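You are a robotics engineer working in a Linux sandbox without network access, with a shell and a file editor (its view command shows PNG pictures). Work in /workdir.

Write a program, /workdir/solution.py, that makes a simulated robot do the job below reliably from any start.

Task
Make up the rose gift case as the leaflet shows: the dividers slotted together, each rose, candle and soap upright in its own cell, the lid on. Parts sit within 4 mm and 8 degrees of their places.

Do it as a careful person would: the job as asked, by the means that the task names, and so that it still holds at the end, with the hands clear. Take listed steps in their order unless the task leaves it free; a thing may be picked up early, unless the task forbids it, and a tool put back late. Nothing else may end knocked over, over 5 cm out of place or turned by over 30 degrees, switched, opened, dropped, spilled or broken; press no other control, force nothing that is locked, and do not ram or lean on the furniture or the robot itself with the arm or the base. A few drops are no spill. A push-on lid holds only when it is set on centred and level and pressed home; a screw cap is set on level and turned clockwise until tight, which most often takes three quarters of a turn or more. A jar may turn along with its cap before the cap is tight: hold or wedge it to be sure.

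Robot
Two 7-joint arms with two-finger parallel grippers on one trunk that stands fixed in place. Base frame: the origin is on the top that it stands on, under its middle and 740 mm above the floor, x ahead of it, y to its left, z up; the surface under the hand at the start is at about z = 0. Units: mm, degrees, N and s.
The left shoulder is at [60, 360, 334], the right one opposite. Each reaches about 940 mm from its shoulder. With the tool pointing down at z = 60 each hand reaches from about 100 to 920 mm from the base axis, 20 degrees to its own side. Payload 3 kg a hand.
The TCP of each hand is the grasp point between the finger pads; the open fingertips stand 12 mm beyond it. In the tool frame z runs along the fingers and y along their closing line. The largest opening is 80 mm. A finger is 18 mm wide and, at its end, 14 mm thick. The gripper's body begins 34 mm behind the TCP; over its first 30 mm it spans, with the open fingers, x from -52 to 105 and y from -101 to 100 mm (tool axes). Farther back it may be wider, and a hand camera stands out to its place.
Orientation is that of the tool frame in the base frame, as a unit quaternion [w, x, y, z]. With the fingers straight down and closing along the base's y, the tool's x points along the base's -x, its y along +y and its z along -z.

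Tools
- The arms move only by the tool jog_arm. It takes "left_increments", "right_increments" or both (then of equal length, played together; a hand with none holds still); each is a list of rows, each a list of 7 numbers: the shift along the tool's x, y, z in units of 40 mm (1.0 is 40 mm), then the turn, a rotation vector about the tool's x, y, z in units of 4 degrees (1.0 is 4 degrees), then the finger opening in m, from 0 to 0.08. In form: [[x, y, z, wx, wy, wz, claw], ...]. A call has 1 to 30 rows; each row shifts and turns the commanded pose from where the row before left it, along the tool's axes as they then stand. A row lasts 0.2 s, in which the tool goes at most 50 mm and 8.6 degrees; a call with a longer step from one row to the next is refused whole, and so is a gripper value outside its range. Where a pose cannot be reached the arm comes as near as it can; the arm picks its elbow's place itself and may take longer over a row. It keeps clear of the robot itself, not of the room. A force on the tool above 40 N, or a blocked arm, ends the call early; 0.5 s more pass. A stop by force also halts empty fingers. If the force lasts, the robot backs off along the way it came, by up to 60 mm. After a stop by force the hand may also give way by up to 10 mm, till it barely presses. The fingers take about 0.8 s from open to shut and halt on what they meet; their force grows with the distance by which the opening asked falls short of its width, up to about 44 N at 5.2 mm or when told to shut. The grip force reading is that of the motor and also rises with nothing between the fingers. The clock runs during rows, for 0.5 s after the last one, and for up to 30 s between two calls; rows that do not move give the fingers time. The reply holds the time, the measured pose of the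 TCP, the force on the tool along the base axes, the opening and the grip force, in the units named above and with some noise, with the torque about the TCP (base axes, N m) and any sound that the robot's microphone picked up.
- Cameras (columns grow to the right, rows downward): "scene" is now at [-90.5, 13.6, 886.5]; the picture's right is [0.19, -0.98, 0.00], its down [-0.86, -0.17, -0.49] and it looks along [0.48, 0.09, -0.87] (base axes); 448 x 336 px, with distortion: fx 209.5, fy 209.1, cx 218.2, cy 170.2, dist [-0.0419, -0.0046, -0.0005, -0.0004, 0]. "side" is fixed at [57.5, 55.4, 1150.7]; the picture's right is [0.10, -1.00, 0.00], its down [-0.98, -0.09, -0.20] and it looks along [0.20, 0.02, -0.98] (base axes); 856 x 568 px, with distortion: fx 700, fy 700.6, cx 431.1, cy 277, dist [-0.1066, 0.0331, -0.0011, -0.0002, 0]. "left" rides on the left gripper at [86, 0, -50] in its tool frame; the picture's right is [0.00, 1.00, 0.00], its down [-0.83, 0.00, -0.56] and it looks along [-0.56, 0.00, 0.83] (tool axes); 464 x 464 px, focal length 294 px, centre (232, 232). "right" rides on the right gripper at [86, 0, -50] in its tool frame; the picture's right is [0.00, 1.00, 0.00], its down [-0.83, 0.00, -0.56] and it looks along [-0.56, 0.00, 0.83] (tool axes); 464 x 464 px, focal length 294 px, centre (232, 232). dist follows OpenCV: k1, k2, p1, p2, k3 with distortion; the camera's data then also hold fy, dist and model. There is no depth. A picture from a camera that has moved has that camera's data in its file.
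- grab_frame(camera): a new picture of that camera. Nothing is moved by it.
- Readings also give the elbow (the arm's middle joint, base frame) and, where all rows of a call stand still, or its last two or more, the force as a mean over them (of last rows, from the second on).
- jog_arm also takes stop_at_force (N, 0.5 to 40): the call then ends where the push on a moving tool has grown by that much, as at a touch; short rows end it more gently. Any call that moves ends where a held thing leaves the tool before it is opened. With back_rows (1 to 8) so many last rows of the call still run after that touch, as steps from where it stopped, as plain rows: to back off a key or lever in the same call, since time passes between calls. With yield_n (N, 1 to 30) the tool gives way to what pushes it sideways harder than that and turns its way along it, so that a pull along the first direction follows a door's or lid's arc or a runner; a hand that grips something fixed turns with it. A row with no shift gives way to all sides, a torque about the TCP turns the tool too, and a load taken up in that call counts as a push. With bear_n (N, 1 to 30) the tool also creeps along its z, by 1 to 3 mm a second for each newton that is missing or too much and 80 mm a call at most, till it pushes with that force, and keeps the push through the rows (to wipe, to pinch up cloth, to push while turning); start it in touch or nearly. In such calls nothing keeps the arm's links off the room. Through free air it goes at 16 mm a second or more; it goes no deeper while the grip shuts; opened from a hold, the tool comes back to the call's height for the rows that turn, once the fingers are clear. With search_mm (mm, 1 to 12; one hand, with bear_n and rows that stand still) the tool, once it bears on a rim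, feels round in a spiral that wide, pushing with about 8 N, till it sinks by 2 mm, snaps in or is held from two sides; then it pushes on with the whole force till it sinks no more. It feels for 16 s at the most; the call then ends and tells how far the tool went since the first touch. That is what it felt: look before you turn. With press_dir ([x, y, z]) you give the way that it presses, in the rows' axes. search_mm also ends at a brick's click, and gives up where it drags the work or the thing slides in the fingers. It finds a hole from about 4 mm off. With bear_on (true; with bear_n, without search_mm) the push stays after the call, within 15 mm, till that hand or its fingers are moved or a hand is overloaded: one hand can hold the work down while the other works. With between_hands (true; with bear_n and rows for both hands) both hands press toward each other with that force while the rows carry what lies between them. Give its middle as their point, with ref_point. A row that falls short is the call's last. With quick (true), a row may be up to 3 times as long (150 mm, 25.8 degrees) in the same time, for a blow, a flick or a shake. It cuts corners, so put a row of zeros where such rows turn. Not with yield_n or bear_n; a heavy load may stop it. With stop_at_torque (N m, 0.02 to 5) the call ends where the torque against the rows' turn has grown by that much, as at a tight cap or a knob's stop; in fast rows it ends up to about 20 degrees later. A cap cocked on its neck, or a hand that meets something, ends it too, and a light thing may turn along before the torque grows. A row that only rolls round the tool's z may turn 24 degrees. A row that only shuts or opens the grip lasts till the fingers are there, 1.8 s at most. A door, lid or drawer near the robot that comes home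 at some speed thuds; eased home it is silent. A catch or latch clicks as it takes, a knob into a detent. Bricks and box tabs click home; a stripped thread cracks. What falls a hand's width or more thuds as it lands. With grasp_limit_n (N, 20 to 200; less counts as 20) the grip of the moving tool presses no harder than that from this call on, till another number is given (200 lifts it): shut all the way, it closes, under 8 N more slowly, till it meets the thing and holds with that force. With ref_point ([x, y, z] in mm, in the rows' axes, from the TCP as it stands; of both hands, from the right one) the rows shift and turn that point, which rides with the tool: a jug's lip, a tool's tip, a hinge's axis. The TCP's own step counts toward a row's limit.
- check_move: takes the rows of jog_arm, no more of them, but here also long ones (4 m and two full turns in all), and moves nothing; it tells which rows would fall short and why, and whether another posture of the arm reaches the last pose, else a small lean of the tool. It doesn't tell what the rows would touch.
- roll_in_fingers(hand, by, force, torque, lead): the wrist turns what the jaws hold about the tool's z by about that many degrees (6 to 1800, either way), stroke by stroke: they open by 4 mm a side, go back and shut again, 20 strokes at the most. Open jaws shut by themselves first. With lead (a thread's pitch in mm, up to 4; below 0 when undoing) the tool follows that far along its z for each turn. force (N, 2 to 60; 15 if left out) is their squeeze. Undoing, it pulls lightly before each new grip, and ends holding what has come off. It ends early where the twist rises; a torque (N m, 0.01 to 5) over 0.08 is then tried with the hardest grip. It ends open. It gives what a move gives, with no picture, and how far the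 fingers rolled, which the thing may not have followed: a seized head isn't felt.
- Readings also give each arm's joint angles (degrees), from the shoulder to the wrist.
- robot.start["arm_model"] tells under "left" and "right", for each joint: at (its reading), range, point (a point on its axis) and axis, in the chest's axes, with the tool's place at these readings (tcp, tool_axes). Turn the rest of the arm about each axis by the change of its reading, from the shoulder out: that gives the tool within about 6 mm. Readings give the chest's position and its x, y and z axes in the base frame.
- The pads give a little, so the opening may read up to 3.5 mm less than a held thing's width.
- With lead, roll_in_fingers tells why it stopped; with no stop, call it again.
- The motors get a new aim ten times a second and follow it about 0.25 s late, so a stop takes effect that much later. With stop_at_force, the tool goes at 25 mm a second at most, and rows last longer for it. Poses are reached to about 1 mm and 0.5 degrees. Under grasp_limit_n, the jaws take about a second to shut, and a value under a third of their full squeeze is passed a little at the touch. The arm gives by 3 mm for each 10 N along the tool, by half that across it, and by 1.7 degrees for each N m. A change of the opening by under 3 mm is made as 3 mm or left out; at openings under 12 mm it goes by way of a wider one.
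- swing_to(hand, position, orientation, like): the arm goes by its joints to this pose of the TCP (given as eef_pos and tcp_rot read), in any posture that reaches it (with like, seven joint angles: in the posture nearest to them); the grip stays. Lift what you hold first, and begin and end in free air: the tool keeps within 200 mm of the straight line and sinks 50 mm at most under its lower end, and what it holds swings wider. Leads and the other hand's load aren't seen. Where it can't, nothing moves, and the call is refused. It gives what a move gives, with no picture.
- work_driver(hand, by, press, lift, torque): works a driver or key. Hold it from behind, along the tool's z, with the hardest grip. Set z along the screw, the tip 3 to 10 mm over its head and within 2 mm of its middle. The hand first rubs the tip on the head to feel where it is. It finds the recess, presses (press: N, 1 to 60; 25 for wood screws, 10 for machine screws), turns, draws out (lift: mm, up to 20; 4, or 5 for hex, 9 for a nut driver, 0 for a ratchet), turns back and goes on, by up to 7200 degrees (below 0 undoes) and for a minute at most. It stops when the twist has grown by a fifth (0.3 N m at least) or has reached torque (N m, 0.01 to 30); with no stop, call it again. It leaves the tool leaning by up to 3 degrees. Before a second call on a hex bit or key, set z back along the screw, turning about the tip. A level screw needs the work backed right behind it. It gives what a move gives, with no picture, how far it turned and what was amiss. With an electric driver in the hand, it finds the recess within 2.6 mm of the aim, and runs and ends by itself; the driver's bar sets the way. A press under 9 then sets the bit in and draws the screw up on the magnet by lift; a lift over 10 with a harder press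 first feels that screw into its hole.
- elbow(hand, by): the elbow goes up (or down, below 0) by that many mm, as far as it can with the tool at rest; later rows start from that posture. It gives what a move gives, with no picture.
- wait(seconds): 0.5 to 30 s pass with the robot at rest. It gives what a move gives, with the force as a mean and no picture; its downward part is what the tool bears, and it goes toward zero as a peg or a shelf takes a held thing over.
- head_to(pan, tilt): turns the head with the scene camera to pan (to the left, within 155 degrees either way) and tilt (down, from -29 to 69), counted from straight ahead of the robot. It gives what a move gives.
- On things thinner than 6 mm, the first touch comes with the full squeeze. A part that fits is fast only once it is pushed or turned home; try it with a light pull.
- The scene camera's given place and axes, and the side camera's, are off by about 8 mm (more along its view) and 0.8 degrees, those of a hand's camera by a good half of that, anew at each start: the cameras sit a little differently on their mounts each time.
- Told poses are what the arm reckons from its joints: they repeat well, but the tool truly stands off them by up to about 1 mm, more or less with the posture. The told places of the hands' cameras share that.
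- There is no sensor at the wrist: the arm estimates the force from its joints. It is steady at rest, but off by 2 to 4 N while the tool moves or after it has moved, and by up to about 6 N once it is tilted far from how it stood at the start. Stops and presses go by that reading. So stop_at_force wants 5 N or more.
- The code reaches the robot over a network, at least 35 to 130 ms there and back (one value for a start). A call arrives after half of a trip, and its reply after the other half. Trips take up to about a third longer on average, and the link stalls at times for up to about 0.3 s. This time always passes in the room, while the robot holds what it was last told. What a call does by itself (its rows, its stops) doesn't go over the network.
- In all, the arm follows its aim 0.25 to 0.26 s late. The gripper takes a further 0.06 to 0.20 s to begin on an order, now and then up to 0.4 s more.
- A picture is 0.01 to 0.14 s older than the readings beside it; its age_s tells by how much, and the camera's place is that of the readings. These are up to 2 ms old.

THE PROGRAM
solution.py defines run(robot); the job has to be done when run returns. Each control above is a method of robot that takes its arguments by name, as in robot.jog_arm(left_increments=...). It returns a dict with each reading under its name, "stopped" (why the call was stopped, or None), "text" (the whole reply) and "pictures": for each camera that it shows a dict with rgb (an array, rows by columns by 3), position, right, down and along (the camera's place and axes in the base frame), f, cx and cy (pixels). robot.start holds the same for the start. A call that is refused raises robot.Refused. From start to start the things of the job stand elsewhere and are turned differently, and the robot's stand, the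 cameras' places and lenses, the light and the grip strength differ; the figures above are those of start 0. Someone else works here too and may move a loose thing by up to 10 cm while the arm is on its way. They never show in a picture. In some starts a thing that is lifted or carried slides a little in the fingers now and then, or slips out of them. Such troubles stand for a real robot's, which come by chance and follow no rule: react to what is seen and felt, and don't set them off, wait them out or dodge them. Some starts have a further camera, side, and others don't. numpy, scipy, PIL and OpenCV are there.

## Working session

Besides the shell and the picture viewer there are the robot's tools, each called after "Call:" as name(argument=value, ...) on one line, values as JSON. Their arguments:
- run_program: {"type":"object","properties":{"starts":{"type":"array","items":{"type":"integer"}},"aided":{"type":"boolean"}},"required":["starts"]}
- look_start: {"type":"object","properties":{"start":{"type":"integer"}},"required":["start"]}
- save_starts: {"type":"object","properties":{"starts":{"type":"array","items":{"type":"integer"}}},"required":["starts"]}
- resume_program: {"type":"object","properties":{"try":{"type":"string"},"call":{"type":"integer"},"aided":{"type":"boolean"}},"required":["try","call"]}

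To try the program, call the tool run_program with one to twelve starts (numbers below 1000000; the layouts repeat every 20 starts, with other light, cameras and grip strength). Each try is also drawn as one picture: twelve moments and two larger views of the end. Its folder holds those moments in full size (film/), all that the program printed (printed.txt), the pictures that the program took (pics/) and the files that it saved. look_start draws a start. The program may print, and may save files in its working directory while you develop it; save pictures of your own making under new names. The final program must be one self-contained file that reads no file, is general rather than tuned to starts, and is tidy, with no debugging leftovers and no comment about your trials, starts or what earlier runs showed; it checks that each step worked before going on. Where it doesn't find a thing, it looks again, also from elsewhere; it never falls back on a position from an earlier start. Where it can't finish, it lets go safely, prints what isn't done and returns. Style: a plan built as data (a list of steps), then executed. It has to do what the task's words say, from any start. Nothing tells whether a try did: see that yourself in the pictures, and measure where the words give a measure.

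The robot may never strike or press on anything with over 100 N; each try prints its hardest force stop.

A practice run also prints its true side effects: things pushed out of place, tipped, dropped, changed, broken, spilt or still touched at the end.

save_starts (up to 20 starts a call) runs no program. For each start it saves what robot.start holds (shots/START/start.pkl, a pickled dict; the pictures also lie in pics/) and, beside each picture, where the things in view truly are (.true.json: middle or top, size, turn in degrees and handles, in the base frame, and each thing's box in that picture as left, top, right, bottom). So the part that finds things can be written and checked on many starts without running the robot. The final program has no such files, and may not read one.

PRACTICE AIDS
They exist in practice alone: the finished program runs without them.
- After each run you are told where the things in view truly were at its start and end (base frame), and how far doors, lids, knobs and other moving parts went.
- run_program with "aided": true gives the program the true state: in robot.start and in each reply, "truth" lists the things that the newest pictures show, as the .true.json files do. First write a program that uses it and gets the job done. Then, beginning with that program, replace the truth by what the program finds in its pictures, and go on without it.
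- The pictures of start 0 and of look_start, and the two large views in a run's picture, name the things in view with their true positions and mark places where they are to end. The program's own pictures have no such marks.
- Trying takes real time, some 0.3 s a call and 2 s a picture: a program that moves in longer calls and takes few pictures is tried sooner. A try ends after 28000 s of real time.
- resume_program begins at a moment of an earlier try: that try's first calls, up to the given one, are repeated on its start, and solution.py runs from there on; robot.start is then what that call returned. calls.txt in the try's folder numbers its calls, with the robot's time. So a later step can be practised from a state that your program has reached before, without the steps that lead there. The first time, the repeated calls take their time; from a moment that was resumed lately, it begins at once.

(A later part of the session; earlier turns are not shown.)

```bash
cd /workdir && sed -n 270,500p src/d_vision.py
```

```text
    paper, seen = chart.lay(views, lambda view: view.mask('white', 'wax', 'slate'), 0)
    paper = (paper - 0.5) * seen
    sheet = sheet_points((12, LEAFLET_HALF - 4), 0, 4)
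    beside = np.vstack([sheet_points((12, 10), 0, 4) + (16, side * (LEAFLET_HALF + 22), 0) for side in (1, -1)])

    def rate(rot):
        return (chart.mean_over(paper, (sheet + (14, 0, 0)) @ rot.T) - 0.2 * chart.mean_over(paper, beside @ rot.T)
                - chart.mean_over(paper, (sheet * (0.5, 1, 1) - (8, 0, 0)) @ rot.T))

    return chart.best_places(rate, np.arange(-20, 21, 2))[0]


def spot_lid(views, z):
    """Where the lid about is, by its gold frame and knob, if it stands at that height."""
    chart = Chart(3.0)
    ridges, _ = chart.lay(views, lambda view: cv2.blur(view.gold, (3, 3)) - cv2.blur(view.gold, (15, 15)), z + LID_TOP)
    gold, _ = chart.lay(views, lambda view: view.mask('gold'), z + KNOB_TOP - 5)
    knob = chart.mean_over(gold, sheet_points((6, 6), 0, 3))
    frame = ring_points(LID_FRAME, 0, 2)
    rating, place = chart.best_places(lambda rot: chart.mean_over(ridges.clip(-10, 20), frame @ rot.T) / 15 + knob,
                                      np.arange(0, 180, 3))[0]
    return rating, shifted(place, z * UP)


def edge_marks(half):
    """The marks along a divider's top edge, up to some distance from its middle."""
    return make_marks(line_points((-half, 0, DIVIDER_HEIGHT), (half, 0, DIVIDER_HEIGHT), 2),
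                      (1, 0, 0), (0, 1, 0), DIVIDER_THICKNESS)


def spot_edges(views, z, hidden):
    """The rough frames of what may be dividers that stand at a height, by their bright top edges."""
    def ridges(view):
        crests = cv2.morphologyEx(np.log(view.blue + 10), cv2.MORPH_TOPHAT, np.ones((9, 9), np.uint8))
        return cv2.blur(np.minimum(crests, 0.5) * view.clear_of(hidden), (3, 3))

    chart, line = Chart(3.0, high=(600.0, 800.0)), line_points((-84, 0, 0), (84, 0, 0), 1)
    layer, _ = chart.lay(views, ridges, z + DIVIDER_HEIGHT)
    places = chart.best_places(lambda rot: chart.mean_over(layer, line @ rot.T), np.arange(0, 180, 3), count=12)
    return [shifted(frame, z * UP) for rating, frame in places if rating > 0.12]


def measure_divider(views, frame):
    """The divider whose top edge runs near a frame's x axis, if two pictures show all of it; else None."""
    frame = fit_free(views, 'blue', edge_marks(60), frame, [0.1, 10, 2, 0.01, 0.01, 5], (7, 4, 3))[0]
    frame, marks, lit = pose([*frame[:2, 3], ground_near(frame[2, 3])], turn(2, yaw_of(frame))), edge_marks(140), []
    for view in views:
        own, fit = fit_level([view], edge_marks(60), frame, [0.1, 3, 1], (4, 2))
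        if fit.met.mean() > 0.7:
            fit = fit_level([view], marks, own, [0.1, 0.3, 0.1], (2,))[1]
            lit.append(fit.met[0] - 0.5 * fit.shown[0])
    if len(lit) < 2:
        return None
    rating, kind, middle = max((np.mean(lit, 0)[np.abs(marks[:, 0] - middle) < half].sum(), kind, middle)
                               for kind, half in DIVIDERS.items() for middle in np.arange(-49.5, 50))
    return Thing(kind, frame @ pose((middle, 0, 0))) if 0.33 < rating / DIVIDERS[kind] else None


def near_end_shift(view, kind, frame, reach):
    """How far a divider that is seen edge on lies shifted along its length, or None if its end doesn't show."""
    eye = carry(inverse(frame), view.eye)
    end = np.sign(eye[0])
    outline_points = DIVIDER_END + (DIVIDERS[kind], 0)
    along, up = outline_points[np.argmax((outline_points[:, 0] - end * eye[0]) / (eye[2] - outline_points[:, 1]))]
    shifts, window = np.arange(-reach, reach, 0.2), 7
    points = np.array([[(end * (along + shift), across, up) for shift in shifts] for across in (0, -3, 3)])
    pixels = view.project(carry(frame, points))
    middle, left, right = np.where(sample(view.free, pixels) > 0.99, sample(view.gold, pixels), np.nan)
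    drops = [np.convolve(line, np.repeat([-1, 1], window) / window, 'valid')
             for line in (middle, (middle - np.maximum(left, right)).clip(0))]
    drops = np.nan_to_num(np.minimum(*drops))
    return end * (shifts[drops.argmax() + window] - 0.1) if drops.max() > 8 else None


def refit_divider(view, kind, frame, spread):
    """The frame of a divider that is seen edge on, the share of its edge that was found, and its shift lengthwise."""
    frame, fit = fit_level([view], edge_marks(DIVIDERS[kind] - 4), frame, spread, (14, 8, 4, 3))
    shift = near_end_shift(view, kind, frame, 18)
    LOG('divider', fit.values, fit.met.sum(), fit.shown.sum(), shift)
    return frame @ pose((shift or 0, 0, 0)), fit.shares()[0], shift


def fit_sunk_divider(views, kind, seat, hidden):
    """The frame of a divider in or on its grooves, or None. Either of its ends may be stuck on the rim."""
    half, guesses = DIVIDERS[kind], []
    for lifts in ((0, 0), (10, 10), (25, 25), (25, 0), (0, 25)):
        guesses.append(seat @ pose(np.mean(lifts) * UP, turn(1, np.degrees((lifts[0] - lifts[1]) / (2 * half)))))
    frame, fit = best_fit([fit_free(views, 'blue', edge_marks(half - 8), guess, [0.1, 2, 6, 0.1, 4, 1], (6, 3, 2),
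                                    hidden) for guess in guesses])
    LOG('sunk', (inverse(seat) @ frame)[:3, 3], rotation_vector((inverse(seat) @ frame)[:3, :3]), fit.shares(), fit.shown.sum(1))
    return frame if fit.shares().min() > 0.45 else None


# ---------------------------------------------------------------- fitting round parts

def spread_directions(count):
    heights = 1 - (np.arange(count) + 0.5) * 2 / count
    return turn(2, np.arange(count) * 137.508)[:, :, 0] * np.sqrt(1 - heights ** 2)[:, None] + heights[:, None] * UP


AXES = np.vstack([UP, spread_directions(900)])
STANDING_FIRST = 0.08 * (AXES[:, 2] < 1) + 0.15 * (AXES[:, 2] < -0.2)


def standing_along(axis, middle):
    """The frame of a round part with that axis and that middle."""
    rot = Rotation.align_vectors([axis], [UP])[0].as_matrix()
    return pose(middle - WAIST * axis, rot)


def outline(view, kind, middle, hidden=()):
    """Planes through the camera that touch a round part near a place: rows of a normal and an offset."""
    sight = middle - view.eye
    across = standing_along(unit(sight), middle)[:3, :2].T
    rays, radii = turn(2, np.arange(0, 360, 6))[:, :2, 0], np.arange(0, 42, 0.4)
    pixels = view.project(middle + radii[:, None] * (rays @ across)[:, None])
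    own = BODY_TINTS[kind] + FOOT_TINTS[kind]
    inside = sample(view.mask(*own), pixels)
    banded = sample(view.mask(*FOOT_TINTS[kind]), pixels)
    last = np.cumsum((inside + 2.5 * banded)[:, :-12] - 0.5, 1).argmax(1)
    others = view.mask(*{'red', 'purple', 'green'} - set(own))
    clear = sample(view.clear_of(hidden) * (1 - others), pixels) > 0.7
    each = np.arange(len(rays))
    good = (last > 15) & (last < len(radii) - 14) & clear[each, last] & clear[each, last + 7]
    good &= inside[each, last + 7] < 0.5
    extents = np.where(good, (radii[last] + 0.2) * (rays @ rays.T), -np.inf)
    farthest = extents.argmax(1)
    sure = (good & np.roll(good, 1) & np.roll(good, -1))[farthest] & (np.sum(rays * rays[farthest], 1) > 0.75)
    normals = unit(rays[sure] @ across * norm(sight) - extents.max(1)[sure, None] * unit(sight))
    return np.c_[normals, normals @ view.eye]


def overhang(kind, cosines, above=0.0):
    """How far a round part, above some height, reaches from its middle at these cosines to its axis."""
    heights, radii = PROFILES[kind].T
    cosines = np.clip(cosines, -1, 1)[..., None]
    return ((np.maximum(heights, above) - WAIST) * cosines + radii * np.sqrt(1 - cosines ** 2)).max(-1)


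def body_share(views, kind, frame):
    """How much of a round part's outline, as far as it is in sight, is filled with its body's tint."""
    areas = [view.covered([Thing(kind, frame).points()], 0) * view.free for view in views]
    filled = sum((area * view.mask(*BODY_TINTS[kind])).sum() for area, view in zip(areas, views))
    return filled / max(np.sum(areas), 1)


def side_share(views, kind, frame, z):
    """How much of a round part's side shows its body's tint at a height, or 0.5 if none of it is in sight."""
    shares = [0.5]
    normals = circle_points(1, 0, 24) @ frame[:3, :3].T
    points = carry(frame, z * UP) + normals * np.interp(z, *PROFILES[kind].T)
    for view in views:
        facing = view.shows(points) & (np.sum(unit(view.eye - points) * normals, 1) > 0.35)
        shares += list(sample(view.mask(*BODY_TINTS[kind]), view.project(points))[facing])
    return np.mean(shares)


def fit_round(views, kind, middle, hidden, axis=None, ground=(0.0, MAT_TOP), sunk=0.0):
    """The frame of a round part near a place, and its misfit in mm.

    Its axis may be known. It rests at a height in the range `ground`, and its lowest `sunk` mm may be hidden."""
    axes, bias = (AXES, STANDING_FIRST) if axis is None else (np.array([axis]), 0)
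    sunk = max(sunk, 9.0 * bool(FOOT_TINTS[kind]))  # a foot in shade is missed
    frame, misfit = None, np.inf
    for _ in range(2):
        planes = np.vstack([outline(view, kind, middle, hidden) for view in views])
        count = len(planes)
        if count < 20:
            return None, np.inf
        planes = np.vstack([planes] + [(0, 0, -1, -ground[0])] * 6)
        normals, room = planes[:, :3], planes[:, 3] - planes[:, :3] @ middle
        most = overhang(kind, axes @ normals.T)
        least = overhang(kind, axes @ normals.T, above=sunk)
        least[:, count:] = most[:, count:]
        most[:, count:] += ground[1] - ground[0]
        likeliest = np.where(np.arange(len(planes)) < count, most - 0.2 * (most - least), np.nan)
        shifts = np.zeros((len(axes), 3))
        for step in range(7):
            spans = room - shifts @ normals.T
            errors = spans - np.clip(spans, least, most)
            errors += 0.35 * np.nan_to_num(spans - errors - likeliest)
            weights = 1 / (1 + errors ** 2 * (step > 0))
            weighted = weights[..., None] * normals
            shifts += np.linalg.solve(weighted.transpose(0, 2, 1) @ normals + 0.02 * np.eye(3),
                                      np.einsum('anj,an->aj', weighted, errors)[..., None])[..., 0]
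        costs = bias - np.log(weights).mean(1)
        rated = []
        for k in distinct(axes, costs):
            frame = standing_along(axes[k], middle + shifts[k])
            banded = side_share(views, kind, frame, 8) - side_share(views, kind, frame, 28)
            rated.append((costs[k] + 0.3 * banded * bool(FOOT_TINTS[kind]), k))
        best = min(rated)[1]
        middle = middle + shifts[best]
        frame, misfit = standing_along(axes[best], middle), np.percentile(np.abs(errors[best]), 75)
    return frame, misfit


def distinct(axes, costs, count=4):
    """The cheapest axes that lie well apart."""
    costs, found = costs.copy(), []
    while len(found) < count and np.isfinite(costs).any():
        found.append(costs.argmin())
        costs[axes @ axes[found[-1]] > 0.8] = np.inf
    return found


def spot_rounds(views, kind, hidden, room):
    """The rough middles of the round parts of about a kind's tint that some views show past some solids."""
    chart = Chart(3.0, (90.0, room[0, 1] + 30), room[1, :2] - 30)
    disc = np.vstack([circle_points(radius, 0, 12) for radius in (3, 7, 11, 14)])
    layer, _ = chart.lay(views, lambda view: view.mask(*BODY_TINTS[kind], *FOOT_TINTS[kind]), WAIST + 10, hidden)
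    rating = chart.mean_over(layer, disc) - 0.7 * chart.mean_over(layer, circle_points(36, 0, 40))
    return [frame[:3, 3] + (WAIST + 6) * UP
            for value, frame in chart.best_places(lambda _: rating, [0], count=7, apart=32) if value > 0.4]


def pale_kind(views, middle, hidden):
    """Whether a pale part is a candle, smooth with a gold band, or the white rose, creased with a green foot."""
    creases, foot = [0.0], 0.0
    for view in views:
        near = view.covered([middle + 30 * spread_directions(60)], 0) * view.clear_of(hidden) > 0
        light = np.log(view.blue + 10)
        pale = cv2.erode(view.mask('white', 'wax'), np.ones((5, 5), np.uint8)) > 0
        creases += list(np.abs(light - cv2.GaussianBlur(light, (0, 0), 1.5))[near & pale])
        foot += (view.mask('green') - view.mask('gold'))[near].sum() / max(near.sum(), 1) / len(views)
    return 'white rose' if np.median(creases) + 0.2 * foot > 0.02 else 'candle'
```

```bash
cd /workdir && cat src/e_scene.py
```

```text
# ---------------------------------------------------------------- what is known of the table

FEET = [np.vstack([circle_points(radius, z, 12) for z in (0, 330)]) + (x, y, 0)
        for x, y, radius in ((35, 360, 110), (35, -360, 110), (0, 0, 70))]


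class Scene:
    """The things on the table as they were last seen, and the looks that keep them up to date."""

    def __init__(self):
        self.things = []
        self.room = np.array([(-400.0, -640.0, 0.0), (690.0, 640.0, 2000.0)])
        self.chart = Chart(5.0)
        self.mat = np.zeros(self.chart.places.shape[:2], np.float32)
        self.wood = self.mat.copy()
        self.views = []  # the last pictures of loose things

    def all(self, *kinds):
        return [thing for thing in self.things if thing.kind in kinds]

    def one(self, kind):
        return next(iter(self.all(kind)), None)

    def loose(self, *kinds):
        return [thing for thing in self.all(*kinds) if thing.step is None]

    def put(self, kind, frame):
        """Notes where the only thing of a kind is; what stands in the case goes along with it."""
        thing = self.one(kind)
        if thing is None:
            self.things.append(Thing(kind, frame))
            return
        if frame[:3, 0] @ thing.frame[:3, 0] < 0:
            frame = frame @ pose(rot=turn(2, 180))
        for each in [other for other in self.things if kind == 'case' and self.in_case(other)]:
            each.frame = frame @ inverse(thing.frame) @ each.frame
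        thing.frame = frame

    def in_case(self, thing):
        case = self.one('case')
        return thing is not case and (np.abs(carry(inverse(case.frame), thing.middle())[:2]) < CASE_INSIDE).all()

    def clutter(self, *without):
        """Everything but some things; while the table is unknown, all the room that things may take up."""
        points = [thing.points() for thing in self.things if thing not in without]
        points.append(np.insert(self.chart.places[::2, ::2][self.mat[::2, ::2] > 0.5], 2, MAT_TOP, axis=1))
        if not self.one('leaflet'):
            points += [surface_points('leaflet') + (480, y, 0) for y in (-200, 200)]
        if not self.one('case') or not self.wood.any():
            points.append(sheet_points((220, 700), KNOB_TOP + MAT_TOP, 25) + (400, 0, 0))
        return Clutter(np.vstack(points), self.room)

    def solids(self, *kinds):
        return [solid for thing in self.all(*kinds) for solid in thing.solids()]

    def screens(self, kind):
        """The solids that may hide a round part or be mistaken for it; the case's floor can shine like a pale one."""
        if 'white' in BODY_TINTS[kind]:
            return [self.one('case').points()] + self.solids('lid', 'leaflet') + FEET
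        return self.solids('case', 'leaflet') + [thing.points() for thing in self.all(*DIVIDERS) if thing.step]

    def free_places(self, thing, away_from=()):
        """Level poses for a thing with room around them, the nearest first."""
        chart = self.chart

        def gaps_to(things):
            points = np.vstack([other.points() for other in things] + FEET)
            return cKDTree(points[points[:, 2] < 120, :2]).query(chart.places, distance_upper_bound=150)[0]

        free = (gaps_to([other for other in self.things if other is not thing]) > 28) & (gaps_to(away_from) > 90)
        free &= np.abs(chart.places[..., 1]) < self.room[1, 1] - 60
        usable = (chart.places[..., 0] > 270) & (chart.places[..., 0] < self.room[1, 0] - 160)
        usable &= (np.indices(usable.shape) % 5 == 0).all(0)
        frames = []
        for yaw in [0] if thing.kind in PROFILES else yaw_of(thing.frame) + np.array([0, 45, 90, 135]):
            foot = sheet_points(surface_points(thing.kind).max(0)[:2] + 8, 0, 4) @ turn(2, yaw).T
            on_mat, bare = (chart.mean_over(layer, foot) > 0.97
                            for layer in (self.mat, np.float32(self.wood > 0.5) * (1 - self.mat)))
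            fit = usable & (chart.mean_over(np.float32(free), foot) > 0.9999) & (on_mat | bare | (thing.kind == 'lid'))
            frames += [pose((*spot, z), turn(2, yaw)) for spot, z in zip(chart.places[fit], MAT_TOP * on_mat[fit])]
        return sorted(frames, key=lambda frame: np.dot(difference(frame, thing.frame), (1, 0.3)))

    # ---- looks

    def views_of(self, arm, target, offsets, swerves=repeat(0)):
        """Pictures of a place from some offsets, as far as the arm gets there."""
        clutter = self.clutter()
        views = [arm.go_look(np.add(target, offset), target, clutter, swerve)
                 for offset, swerve in zip(offsets, swerves)]
        return [view for view in views if view]

    def pair_over(self, arm, target, height, apart, yaw=None):
        """Two pictures of a place from above, some way apart across a direction."""
        views, outward = [], turn(2, bearing(np.subtract(target, arm.chain.shoulder)) if yaw is None else yaw)
        offsets = [outward @ (x * apart, y * apart, height) for x, y in ((0, -0.5), (0, 0.5), (0.7, 0), (-0.7, 0))]
        offsets[:2] = sorted(offsets[:2], key=lambda offset: norm(target + offset - arm.tool[:3, 3]))
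        while offsets and len(views) < 2:
            views += self.views_of(arm, target, [offsets.pop(0)])
        if len(views) < 2:
            raise Trouble(f'the {arm.name} hand cannot look at {np.round(target)}')
        return views

    def survey(self, arm, height=440):
        """Pictures of an arm's half of the table."""
        return [view for y in (450, 240, 30) for view in self.views_of(arm, (350, arm.side * y, 0), [(30, 0, height)])]

    def calibrate(self, arm, survey):
        """Finds the case, and by it how the camera truly sits on the hand."""
        arm.cast = colour_cast(survey)
        rough = spot_case(survey)
        for height in (400, 480, 440):
            views = self.views_of(arm, rough[:3, 3] + CASE_TOP * UP,
                                  [(20, 0, 330), (30, 0, 200), (-10, -75, 215), (-75, 0, 165), (-10, 75, 215)],
                                  [0, 0, 90, 0, -90])
            frame, lens, fit = best_fit([fit_lens(views, guess) for guess in both_ways(spot_case(views[:2]))])
            if len(views) > 2 and fit.shares().min() > 0.65:
                arm.lens = lens
                self.put('case', frame)
                for view in survey:
                    view.refresh()
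                return
            rough = spot_case(self.survey(arm, height)[1:])
        raise Trouble('the case is not to be seen')

    def track_case(self, views, hidden=()):
        """Updates the case's place by some pictures; returns whether they show it about where it was."""
        hidden = list(hidden) + self.solids(*PROFILES)
        frame, fit = fit_level(views, CASE_MARKS, self.one('case').frame, [20, 20, 10], (8, 4, 2, 2), hidden)
        along = np.abs(CASE_MARKS[:, 3]) > 0.5
        seen = fit.shares().min() > 0.55 and min(fit.met[:, along].sum(), fit.met[:, ~along].sum()) >= 10
        LOG('case', seen, fit.values, fit.shares(), fit.met[:, along].sum(), fit.met[:, ~along].sum())
        if seen:
            self.put('case', frame)
        return seen

    def find_case(self, arm):
        """Looks for the case from above, where it was and farther off."""
        for height in (280, 430):
            views = self.pair_over(arm, self.one('case').frame[:3, 3], height, 110)
            frame, fit = best_fit([fit_level(views, CASE_MARKS, guess, [20, 20, 10], (12, 8, 4, 2, 2))
                                   for guess in both_ways(spot_case(views))])
            if fit.shares().min() > 0.55 and fit.met.sum() > 200:
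                self.put('case', frame)
                return
        raise Trouble('the case is not to be seen')

    def inspect(self, arm, spot, height, apart):
        """Pictures of a spot in the case, each aligned by the rim: two some way apart, or one from straight above."""
        for _ in range(2):
            case = self.one('case').frame
            views = [] if apart else self.views_of(arm, carry(case, spot), [height * UP])
            views = views or self.pair_over(arm, carry(case, spot), height, apart or 40, yaw_of(case) + 45)
            if self.track_case(views):
                case = self.one('case').frame
                for view in views:
                    view.align(fit_free([view], 'blue', CASE_MARKS, case, [2, 2, 1, 0.3, 0.3, 0.5], (3, 2),
                                        self.solids(*PROFILES))[0], case)
                return views
            self.find_case(arm)
        raise Trouble('the case does not stay in sight')

    def look_around(self, arm, target, yaw=None):
        """Looks at a place from above, notes what is there, and returns the loose things seen."""
        self.views = self.pair_over(arm, target, 280, 150, yaw)
        self.note_ground(self.views)
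        return self.update(self.views)

    def look_closely(self, arm, thing):
        """Measures how a round part lies or leans."""
        self.views = self.views[-1:] + self.pair_over(arm, thing.middle(), 150, 170)
        frame, misfit = fit_round(self.views, thing.kind, thing.middle(), self.screens(thing.kind))
        if misfit > 2.5:
            raise Trouble(f'the {thing.kind} cannot be made out')
        thing.frame = self.at_rest(frame)

    # ---- what pictures tell

    def confirm(self, thing, view):
        """Refines a thing's place by a close picture; returns whether it still is there."""
        kind, frame, views = thing.kind, thing.frame, self.views + [view]
        if kind in DIVIDERS:
            frame, share, _ = refit_divider(view, kind, frame, [0.1, 4, 2])
            there = share > 0.4
        elif kind == 'lid':
            frame, fit = fit_free(views, 'gold', LID_MARKS, frame, [3, 3, 3, 2, 2, 3], (5, 3, 2))
            LOG('lid', fit.values, fit.shares(), fit.shown.sum(1))
            there = fit.shares()[-1] > 0.3
        elif self.in_case(thing):
            return self.track_case([view])
        else:
            frame, misfit = fit_round(views, kind, thing.middle(), self.screens(kind), frame[:3, 2])
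            LOG('round', frame is not None and (frame[:3, 3] - thing.frame[:3, 3], misfit, body_share([view], kind, frame)))
            there = misfit < 2.5 and body_share([view], kind, frame) > 0.4
            frame = there and self.at_rest(frame)
        if there:
            thing.frame = frame
        return there

    def measure_placed(self, kind, place, views):
        """The frame of a part that was set at a place in the case, or None if it is not to be seen there."""
        if kind in DIVIDERS:
            return fit_sunk_divider(views, kind, place, self.solids(*PROFILES))
        if kind == 'lid':
            frame, fit = fit_free(views, 'gold', LID_MARKS, place, [6, 6, 10, 6, 6, 4], (12, 8, 4, 3, 2))
            LOG('lid on', (inverse(place) @ frame)[:3, 3], rotation_vector((inverse(place) @ frame)[:3, :3]), fit.shares())
            return frame if fit.shares().min() > 0.4 else None
        frame, misfit = fit_round(views, kind, carry(place, WAIST * UP), self.solids('case'), UP,
                                  (CASE_FLOOR, CASE_TOP), CASE_TOP - CASE_FLOOR)
        LOG('in cell', None if frame is None else (inverse(place) @ frame)[:3, 3], misfit)
        return frame if misfit < 2.5 else None

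    def note_ground(self, views):
        """Notes where the mats are and where the table top is bare."""
        mat, seen = self.chart.lay(views, lambda view: cv2.medianBlur(view.mask('mat'), 5), MAT_TOP)
        wood, _ = self.chart.lay(views, lambda view: cv2.medianBlur(view.mask('wood'), 5), 0)
        mat = cv2.morphologyEx(np.float32(mat > 0.5), cv2.MORPH_OPEN, np.ones((3, 3), np.uint8))
        mat = cv2.morphologyEx(mat, cv2.MORPH_CLOSE, np.ones((13, 13), np.uint8))
        self.mat, self.wood = np.where(seen > 0.5, mat, self.mat), np.where(seen > 0.5, wood, self.wood)

    def note_room(self):
        """Lets the arms go as far sideways as the table was seen to reach."""
        wide = np.flatnonzero((self.wood > 0.7).sum(0) > 12)
        ends = self.chart.places[0, wide[[0, -1]], 1]
        self.room[:, 1] = min(ends[0] + 10, self.room[0, 1]), max(ends[1] - 10, self.room[1, 1])

    def note_leaflet(self, views):
        rating, frame = spot_leaflet(views)
        if rating > 0.6:
            self.put('leaflet', frame)

    def update(self, views):
        """Notes the loose things that some pictures show; returns them."""
        return self.note_lid(views) + self.note_dividers(views) + self.note_rounds(views)

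    def note_lid(self, views):
        rating, rough = spot_lid(views, MAT_TOP)
        if rating < 1 or not all(view.shows(rough[:3, 3])[0] for view in views[:2]):
            return []
        frame, fit = best_fit([fit_free(views, 'gold', LID_MARKS, guess, [10, 10, 4, 4, 4, 10], (10, 7, 4, 3, 2))
                               for guess in both_ways(rough)])
        LOG('lid', rating, frame[:3, 3], fit.met.sum(), fit.shown.sum())
        if fit.met.sum() < max(0.5 * fit.shown.sum(), 150):
            return []
        self.put('lid', frame)
        return self.all('lid')

    def note_dividers(self, views):
        if sum(thing.step is not None for thing in self.all(*DIVIDERS)) == 4:
            return []
        found = []
        for rough in spot_edges(views, MAT_TOP, [self.one('case').points()] + self.solids('lid', 'leaflet')):
            if all((np.abs(carry(inverse(other.frame), rough[:3, 3])[:2]) > (150, 15)).any() for other in found):
                found += filter(None, [measure_divider(views, rough)])
        for thing in self.loose(*DIVIDERS):
            fit = fit_level(views, edge_marks(80), thing.frame, [0.1, 3, 1], (4, 2))[1]
            if fit.shown.mean() > 0.8 and fit.met.sum() < 0.3 * fit.shown.sum():
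                self.things.remove(thing)
        return self.replace(found, DIVIDERS)

    def note_rounds(self, views):
        for thing in self.loose(*PROFILES):
            in_sight = [view for view in views if view.shows(thing.points()).all()]
            if in_sight and body_share(in_sight, thing.kind, thing.frame) < 0.15:
                self.things.remove(thing)
        found = []
        for tint in ('red rose', 'soap', 'white rose'):
            hidden = self.screens(tint)
            for middle in spot_rounds(views, tint, hidden, self.room):
                kind = pale_kind(views, middle, hidden) if tint == 'white rose' else tint
                known = [thing for thing in self.all(*PROFILES) if norm((thing.middle() - middle)[:2]) < 22]
                in_sight = [view for view in views if view.shows(middle)[0]]
                if any(thing.step for thing in known) or len(in_sight) < 1 + bool(known):
                    continue
                frame, misfit = fit_round(in_sight, kind, middle, hidden)
                if misfit < 2.5 and body_share(in_sight, kind, frame) > 0.25:
                    found.append(Thing(kind, self.at_rest(frame)))
        return self.replace(found, PROFILES)

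    def replace(self, found, kinds):
        """Notes some loose things in place of those of some kinds that were thought to be there."""
        for thing in found:
            for other in self.loose(*kinds):
                if norm(other.middle() - thing.middle()) < 25:
                    self.things.remove(other)
            self.things.append(thing)
        return [thing for thing in found if thing in self.things]

    def at_rest(self, frame):
        """A round part's frame, set straight on the ground if it nearly is."""
        if tilt_of(frame) > 11:
            return frame
        x, y, z = carry(frame, (WAIST + 5) * UP)
        return pose([x, y, CASE_FLOOR if self.in_case(Thing('spot', frame)) else ground_near(z - WAIST - 5)])
```

```bash
cd /workdir && cat src/f_job.py
```

```text
# ---------------------------------------------------------------- the plan

@dataclass(frozen=True)
class Step:
    """One part and its place in the case, in cells from the middle."""
    kind: str
    cell: tuple = (0, 0)

    def __str__(self):
        return self.kind if self.kind == 'lid' else f'{self.kind} at {self.cell}'

    def frame(self, case):
        z = LID_SEAT if self.kind == 'lid' else CASE_FLOOR
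        return case.frame @ pose([*CELL * self.cell, z], turn(2, 90 * (self.kind == 'short divider')))


LID_SEAT = 12.0
PLAN = [
    Step('long divider', (0, 0.5)), Step('long divider', (0, -0.5)),
    Step('short divider', (0.5, 0)), Step('short divider', (-0.5, 0)),
    Step('candle', (1, 0)), Step('candle', (-1, 0)),
    Step('soap', (0, 1)), Step('soap', (0, -1)),
    Step('white rose', (0, 0)),
    Step('red rose', (1, 1)), Step('red rose', (1, -1)), Step('red rose', (-1, 1)), Step('red rose', (-1, -1)),
    Step('lid'),
]
TRIES_A_STEP = 7


# ---------------------------------------------------------------- ways to hold the parts

@dataclass(frozen=True)
class Handling:
    opening: float  # of the fingers on their way to the part
    force: float  # of the grip
    widths: tuple  # between which the fingers stand when they hold it


HANDLING = {**dict.fromkeys(DIVIDERS, Handling(12, 200, (0.8, 4.5))),
            **dict.fromkeys(PROFILES, Handling(53, 20, (26, 46))),
            'soap': Handling(56, 20, (26, 46)), 'lid': Handling(44, 200, (15, 25))}
ROUND_GRIP = CASE_TOP + 1.5 + FINGERTIP - CASE_FLOOR  # the height of the grip at which the fingers clear the dividers
APPROACH = 60.0  # how far over its place a part is carried, or the hand looks before it picks
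CLEAR = 42.0  # how far over its place a part still touches nothing


def over(tool):
    """The way straight down to a pose."""
    return [shifted(tool, APPROACH * UP), tool]


def toward(tool):
    """The way along the fingers to a pose."""
    return [shifted(tool, -APPROACH * unit(tool[:3, 2] - 0.5 * UP)), tool]


def divider_holds(thing):
    """Holds between a divider's slots and above its holders: best deep, near its middle, with an end in sight."""
    offsets = (18, 45, 60, 72) if thing.kind == 'long divider' else (12, 45, 55, 66)
    stands = [(5 * rank, offset, pitch) for (rank, offset), pitch in product(enumerate(offsets), (0, 12, -12, 24))]
    stands += [(25, -offset, pitch) for offset, pitch in product((offsets[0], offsets[-1] + 8), (24, 45))]
    for (cost, offset, pitch), depth, flip in product(stands, (19, 14, 10), (0, 180)):
        lowest = depth + 9 * abs(np.sin(np.radians(pitch)))
        if lowest < (16 if abs(abs(offset) - HOLDER_PLACE) < 24 else 21):
            height = DIVIDER_HEIGHT - depth + FINGERTIP * np.cos(np.radians(pitch))
            yield (1.5 * depth - cost - 0.4 * abs(pitch),
                   pose(rot=turn(2, flip)) @ pose((-offset, 0, height), pointing_down(0, pitch)))


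def upright_holds(thing):
    """Holds on a round part from its top."""
    for roll, pitch in product(range(0, 360, 15), (0, 10, -10)):
        yield -abs(pitch), pose((ROUND_GRIP + 0.15 * abs(pitch)) * UP, pointing_down(roll, pitch))


def lying_holds(thing):
    """Holds on a lying round part with the fingers level, leaning toward its top; shallow ones as a last resort."""
    upward = thing.frame[2, :3]
    for pitch, flip, rise in product(range(-70, 75, 5), (0, 180), (0, 10, 17)):
        hold = pose(28 * UP + rise * upward, pointing_down(bearing(-upward) + flip, pitch))
        if (thing.frame @ hold)[2, 2] < -0.5:
            yield -0.5 * abs(pitch - 45) - 2 * rise, hold


def lid_holds(thing):
    for roll in range(0, 360, 45):
        yield 0, pose((LID_TOP + 2.5 + FINGERTIP) * UP, pointing_down(roll))


def is_lying(thing):
    return thing.kind in PROFILES and tilt_of(thing.frame) > 35


def picks_of(thing):
    holds = (divider_holds if thing.kind in DIVIDERS else lid_holds if thing.kind == 'lid'
             else lying_holds if is_lying(thing) else upright_holds)
    return [Option(score, toward(thing.frame @ hold), thing, hold) for score, hold in holds(thing)]


def squared(hold, kind):
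    """A hold as it is once the fingers have shut and drawn the part to their middle."""
    if kind in DIVIDERS:
        square = Rotation.align_vectors([(0, np.sign(hold[1, 1]), 0)], [hold[:3, 1]])[0].as_matrix()
        return pose(hold[:3, 3] * (1, 0, 1), square @ hold[:3, :3])
    return hold @ pose((0, -(hold[:3, 3] * (1, 1, 0)) @ hold[:3, 1], 0))


def offset_from(place, thing):
    """How far the worst point of a thing is from where it belongs."""
    kind = thing.kind
    points = (edge_marks(DIVIDERS[kind])[[0, -1], :3] if kind in DIVIDERS
              else corners(LID_SIDES, LID_TOP) if kind == 'lid' else [(0, 0, 30)])
    return cKDTree(carry(place, points)).query(carry(thing.frame, points))[0].max()


# ---------------------------------------------------------------- doing it

class Job:
    def __init__(self, robot):
        self.robot = robot
        self.arms = [Arm(robot, name) for name in ('right', 'left')]
        self.scene = Scene()
        self.arm = None  # the one that works; the other one rests
        self.held, self.hold = None, None  # the thing in its hand, and the tool's pose in that thing's frame
        self.mishap = None  # where something last went wrong

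    # ---- the two arms

    def other(self, arm):
        return self.arms[arm is self.arms[0]]

    def use(self, arm):
        """Makes one arm the working one, with the other out of its way."""
        if arm is not self.arm:
            self.rest(self.other(arm))
            self.arm = arm
        return arm

    def rest(self, arm):
        arm.reach_any([Option(0, [pose((x, arm.side * 470, 560), pointing_down(arm.side * 20))]) for x in (400, 440)],
                      self.scene.clutter())
        self.other(arm).neighbour = arm.body()

    def looker(self, point):
        """The arm that is best placed to look at a point."""
        return self.use(min(self.arms, key=lambda arm: abs(norm((point - arm.chain.shoulder)[:2]) - 470)
                            - 130 * (arm is self.arm)))

    # ---- finding things

    def prepare(self):
        scene, surveys = self.scene, []
        for arm in self.arms:
            arm.move(shifted(arm.aim, [min(0, 520 - arm.aim[0, 3]), 0, max(0, 330 - arm.aim[2, 3])]), speed=200)
            self.other(arm).neighbour = arm.body()
        for arm in self.arms[::-1]:
            surveys.append(scene.survey(self.use(arm)))
            scene.calibrate(arm, surveys[-1])
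            scene.note_ground(surveys[-1])
        scene.note_room()
        scene.note_leaflet(sum(surveys, []))
        for views in surveys:
            scene.update(views)
        LOG(scene.room[:, 1], [(thing.kind, *thing.middle().round().tolist(), round(tilt_of(thing.frame))) for thing in scene.things])

    def is_missing(self, kind):
        return len(self.scene.all(kind)) < sum(step.kind == kind for step in PLAN)

    def search(self, kind):
        """Looks for missing things of a kind: where something last went wrong, and then all over the table."""
        scene = self.scene
        if self.is_missing(kind) and self.mishap is not None:
            scene.look_around(self.looker(self.mishap), self.mishap)
        for arm in (self.arm, self.other(self.arm)):
            if self.is_missing(kind):
                scene.update(scene.survey(self.use(arm), height=arm.random.uniform(330, 420)))

    def find(self, kind):
        """The loose things of a kind that are best taken next, where a new look shows them."""
        scene = self.scene

        def urgency(thing):
            return 0 if scene.in_case(thing) else 1 + (tilt_of(thing.frame) > 11) + is_lying(thing)

        self.search(kind)
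        if not scene.loose(kind):
            raise Trouble(f'no {kind} is to be seen')
        first = min(scene.loose(kind), key=urgency)
        if scene.in_case(first) and not is_lying(first):
            return [first]
        spot = first.middle() + (40 * (kind in DIVIDERS), 0, LID_TOP * (kind == 'lid'))
        seen = scene.look_around(self.looker(spot), spot, yaw_of(first.frame) if kind in DIVIDERS else None)
        things = sorted([thing for thing in seen if thing.kind == kind], key=urgency)
        LOG('found', [(thing.kind, *thing.middle().round().tolist(), round(tilt_of(thing.frame))) for thing in seen])
        if not things:
            raise Trouble(f'the {kind} is not where it was')
        if kind in PROFILES and tilt_of(things[0].frame) > 11:
            scene.look_closely(self.arm, things[0])
            LOG('closely', things[0].middle(), tilt_of(things[0].frame), things[0].frame[:3, 2])
            return things[:1]
        return [thing for thing in things if urgency(thing) == urgency(things[0])]

    # ---- picking up

    def choose(self, things, places):
        """Pairs of an arm and a pick from which one of `places(hold)` can be reached, the best first."""
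        scene, fitting, ranked = self.scene, [], []
        for thing in things:
            fitting += scene.clutter(thing).let_through(picks_of(thing), HANDLING[thing.kind].opening,
                                                        0.5 if scene.in_case(thing) else 2.0)
        clutter = scene.clutter()
        for arm in self.arms:
            fitting.sort(key=lambda pick: 0.06 * abs(arm.swerve(pick.way[1])) - pick.score)
            enough = len(ranked) + 3
            for pick in arm.rank(fitting, clutter, count=20):
                onward = arm.rank_onward(pick.posture, places(pick.hold), clutter)
                if onward:
                    ranked.append((pick.score + 0.5 * onward[0].score + 6 * (arm is self.arm), arm, pick))
                if len(ranked) == enough:
                    break
        LOG('choose', len(fitting), [(a.name[0], round(s)) for s, a, _ in ranked])
        return [(arm, pick) for _, arm, pick in sorted(ranked, key=lambda entry: -entry[0])]

    def take(self, things, places):
        """Picks one of some things up; returns False if neither hand can get at any of them."""
        for arm, pick in self.choose(things, places):
            thing = pick.thing
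            LOG('hold', arm.name, thing.kind, thing.middle(), pick.hold[:3, 3], tilt_of(pick.hold), yaw_of(pick.hold), pick.posture)
            self.use(arm).grip(HANDLING[thing.kind].opening)
            if arm.reach(pick.way, self.scene.clutter()):
                if not self.scene.confirm(thing, arm.look()):
                    self.scene.things.remove(thing)
                    raise Trouble(f'the {thing.kind} is not where it was')
                self.grasp(thing, toward(thing.frame @ pick.hold))
                return True
        return False

    def grasp(self, thing, way):
        """Goes in along a way, shuts the fingers on a thing and lifts it."""
        arm, scene, handling = self.arm, self.scene, HANDLING[thing.kind]
        scene.things.remove(thing)
        arm.move(between(*way, 0.35))
        if arm.feel(way[1][:3, 3] - arm.aim[:3, 3], 10, speed=25) > 3:
            arm.move(way[0])
            raise Trouble(f'the fingers met something on their way to the {thing.kind}')
        arm.settle(way[1], 0.8)
        arm.grip(0, grasp_limit_n=handling.force)
        LOG('gripped', arm.width)
        if not self.grips(thing):
            arm.grip(handling.opening)
            arm.move(way[0])
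            raise Trouble(f'the fingers did not shut on the {thing.kind}')
        if thing.kind in DIVIDERS and not scene.in_case(thing):
            scene.things.append(Thing('holder', thing.frame))
        self.note_hold(thing, squared(inverse(thing.frame) @ arm.tool, thing.kind))
        arm.move(shifted(arm.aim, 12 * UP), speed=40)
        arm.move(shifted(arm.aim, 50 * UP))
        self.check_grip()

    def grips(self, thing):
        least, most = HANDLING[thing.kind].widths
        return least < self.arm.width < most

    def check_grip(self):
        if not self.grips(self.held):
            raise Lost(f'the {self.held.kind} has slipped out')

    def note_hold(self, thing, hold):
        self.held, self.hold = thing, hold
        self.arm.load = boxes_around(carry(inverse(hold), surface_points(thing.kind))) if thing else NO_BOXES

    # ---- putting down

    def places(self, step, hold):
        """The ways to set a part that is held so at its place in the case."""
        scene, spins = self.scene, (0, 180)
        if step.kind in PROFILES:
            spins = [side * bearing(CELL) + flip - bearing(-hold[:3, 0]) for side in (1, -1) for flip in spins]
        place, handling = step.frame(scene.one('case')), HANDLING[step.kind]
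        options = [Option(0, over(place @ pose(rot=turn(2, spin)) @ hold), spin=spin) for spin in spins]
        unplaced = [thing for thing in scene.loose(step.kind) if scene.in_case(thing)]
        clutter = scene.clutter(*unplaced, *scene.all(*DIVIDERS) * (step.kind in PROFILES))
        return clutter.let_through(options, handling.opening, 0.5)

    def spare_places(self, thing, away_from=()):
        """A function that gives the ways to set a thing, held somehow, at a free spot."""
        frames = self.scene.free_places(thing, away_from)[:36:3]
        spins = range(0, 360, 45 if thing.kind in PROFILES else 180)
        clutter = self.scene.clutter(thing)
        return lambda hold: clutter.let_through(
            [Option(-0.03 * norm(frame[:3, 3] - thing.middle()), over(frame @ pose(rot=turn(2, spin)) @ hold))
             for frame in frames for spin in spins], HANDLING[thing.kind].opening + 8, 4)

    def carry_to(self, options):
        arm, clutter = self.arm, self.scene.clutter()
        option = arm.reach_any(arm.rank_onward(arm.posture, options, clutter, count=6), clutter)
        self.check_grip()
        return option

    def release(self, wider=0.0):
        arm, thing = self.arm, self.held
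        thing.frame = arm.tool @ inverse(self.hold)
        self.scene.things.append(thing)
        self.note_hold(None, None)
        arm.grip(HANDLING[thing.kind].opening + wider)
        arm.move(toward(arm.aim)[0], speed=80)
        return thing

    def put_down(self, places):
        """Sets the held thing down at a free spot."""
        arm, tool = self.arm, self.carry_to(places(self.hold)).way[1]
        LOG('put down at', tool[:3, 3], tilt_of(tool))
        SNAP(arm, 'put down')
        arm.move(shifted(tool, 16 * UP), speed=70)
        left = arm.feel(-18 * UP, 8, speed=12)
        LOG('left', left)
        self.release(wider=8)

    def set_aside(self, things, away_from=()):
        """Sets the first of some things that a hand can get at upright on a free spot; returns whether it did."""
        for thing in things:
            places = self.spare_places(thing, away_from)
            if self.take([thing], places):
                self.put_down(places)
                return True
        return False

    def make_room(self, things):
        """Moves a neighbour of some things that the hands cannot get at."""
        tree = cKDTree(np.vstack([thing.points() for thing in things]))
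        others = [thing for thing in self.scene.loose('lid', *PROFILES) if thing not in things]
        gaps = {thing: tree.query(thing.points())[0].min() - 30 * (thing.kind == 'lid') for thing in others}
        if not self.set_aside(sorted([thing for thing in others if gaps[thing] < 70], key=gaps.get), things):
            raise Trouble(f'neither hand can get at the {things[0].kind}')

    def measure_hold(self):
        """Takes a picture of the held thing and notes how it sits in the fingers; returns the picture."""
        arm, kind = self.arm, self.held.kind
        view = arm.look()
        frame = view.tool @ inverse(self.hold)
        if kind in DIVIDERS:
            frame, _, shift = refit_divider(view, kind, frame, [0.1, 1.5, 0.3])
            if shift is None:
                arm.move(shifted(arm.aim, 28 * UP))
                view = arm.look()
                frame, _, shift = refit_divider(view, kind, view.tool @ inverse(self.hold), [0.1, 1.5, 0.3])
            if shift is None or abs(shift) > 2.2 and abs(self.hold[0, 3]) > 30:
                raise Trouble(f'the {kind} does not sit well in the fingers')
        elif kind == 'lid':
            frame, fit = fit_free([view], 'gold', LID_MARKS, frame, [2, 2, 4, 4, 4, 4], (16, 10, 6, 3, 2))
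            LOG('in hand', fit.values, fit.shares(), fit.met.sum())
        self.note_hold(self.held, inverse(frame) @ view.tool)
        return view

    def hover_over(self, step):
        """Brings the held thing over its place and measures both anew; returns the tool's pose at that place."""
        scene, arm = self.scene, self.arm
        for _ in range(3):
            spin = self.carry_to(self.places(step, self.hold)).spin
            view = self.measure_hold()
            in_hand = Thing(step.kind, view.tool @ inverse(self.hold))
            if scene.track_case([view], [] if step.kind == 'lid' else in_hand.solids()):
                return step.frame(scene.one('case')) @ pose(rot=turn(2, spin)) @ self.hold
            arm.move(shifted(arm.aim, 60 * UP))
            scene.find_case(arm)
        raise Trouble('the case does not stay in sight')

    def set_in(self, step):
        """Lowers the held thing onto its place and lets go of it."""
        arm, tool = self.arm, self.hover_over(step)
        arm.move(shifted(tool, CLEAR * UP), speed=60)
        arm.settle(shifted(tool, CLEAR * UP))
        arm.feel(-(CLEAR + 4 * (step.kind == 'lid')) * UP, 8, speed=15)
        LOG('lowered', arm.force, arm.tool[:3, 3] - tool[:3, 3])
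        self.check_grip()
        if arm.tool[2, 3] - tool[2, 3] > 16:
            raise Trouble(f'the {step.kind} does not go in')
        self.release().step = step

    # ---- checking

    def placed(self, step):
        return next((thing for thing in self.scene.things if thing.step == step), None)

    def check(self, step):
        """Measures a part that was set in the case; unless it is at its place, it counts as loose again."""
        scene, thing = self.scene, self.placed(step)
        spot = [*CELL * step.cell, LID_SEAT + LID_TOP if step.kind == 'lid' else CASE_TOP]
        views = scene.inspect(self.arm, spot, *((145, 0) if step.kind in PROFILES else (220, 140)))
        place = step.frame(scene.one('case'))
        frame = scene.measure_placed(step.kind, place, views)
        if frame is not None and step.kind not in PROFILES:
            thing.frame = frame
        LOG('offset', frame is not None and offset_from(place, thing))
        if step.kind not in DIVIDERS:
            return
        if frame is None or offset_from(place, thing) > 3:
            thing.step = None
            if frame is None:
                scene.things.remove(thing)
            raise Trouble(f'the {step.kind} is not at its place')

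    # ---- the steps

    def attempt(self, step):
        """Works toward a step: does it, or clears away what keeps it from being done."""
        if self.held:
            self.put_down(self.spare_places(self.held))
        things = self.find(step.kind)
        if is_lying(things[0]) or not self.take(things, lambda hold: self.places(step, hold)):
            return self.set_aside(things) or self.make_room(things)
        self.set_in(step)
        self.check(step)

    def recover(self):
        """Takes the hand up out of whatever went wrong."""
        arm = self.arm
        self.mishap = arm.tool[:3, 3] * (1, 1, 0)
        if self.held and not self.grips(self.held):
            self.note_hold(None, None)
        if arm.tool[2, 3] < 130:
            arm.move(shifted(arm.aim, min(130 - arm.tool[2, 3], 70) * UP), speed=60)

    def to_do(self):
        return [step for step in PLAN if not self.placed(step)]

    def work(self):
        tries = dict.fromkeys(PLAN, 0)
        while self.to_do() and tries[self.to_do()[0]] < TRIES_A_STEP:
            step = self.to_do()[0]
            tries[step] += 1
            LOG('=====', step)
            try:
                self.attempt(step)
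            except (Trouble, self.robot.Refused) as trouble:
                print(f'{step}: {trouble}')
                LOG('TROUBLE', trouble)
                self.recover()

    def finish(self):
        if self.held:
            self.put_down(self.spare_places(self.held))
        self.rest(self.arm)


def run(robot):
    job = Job(robot)
    job.prepare()
    job.work()
    job.finish()
    print('Not done: ' + ', '.join(map(str, job.to_do())) if job.to_do() else 'The gift case is made up.')
```

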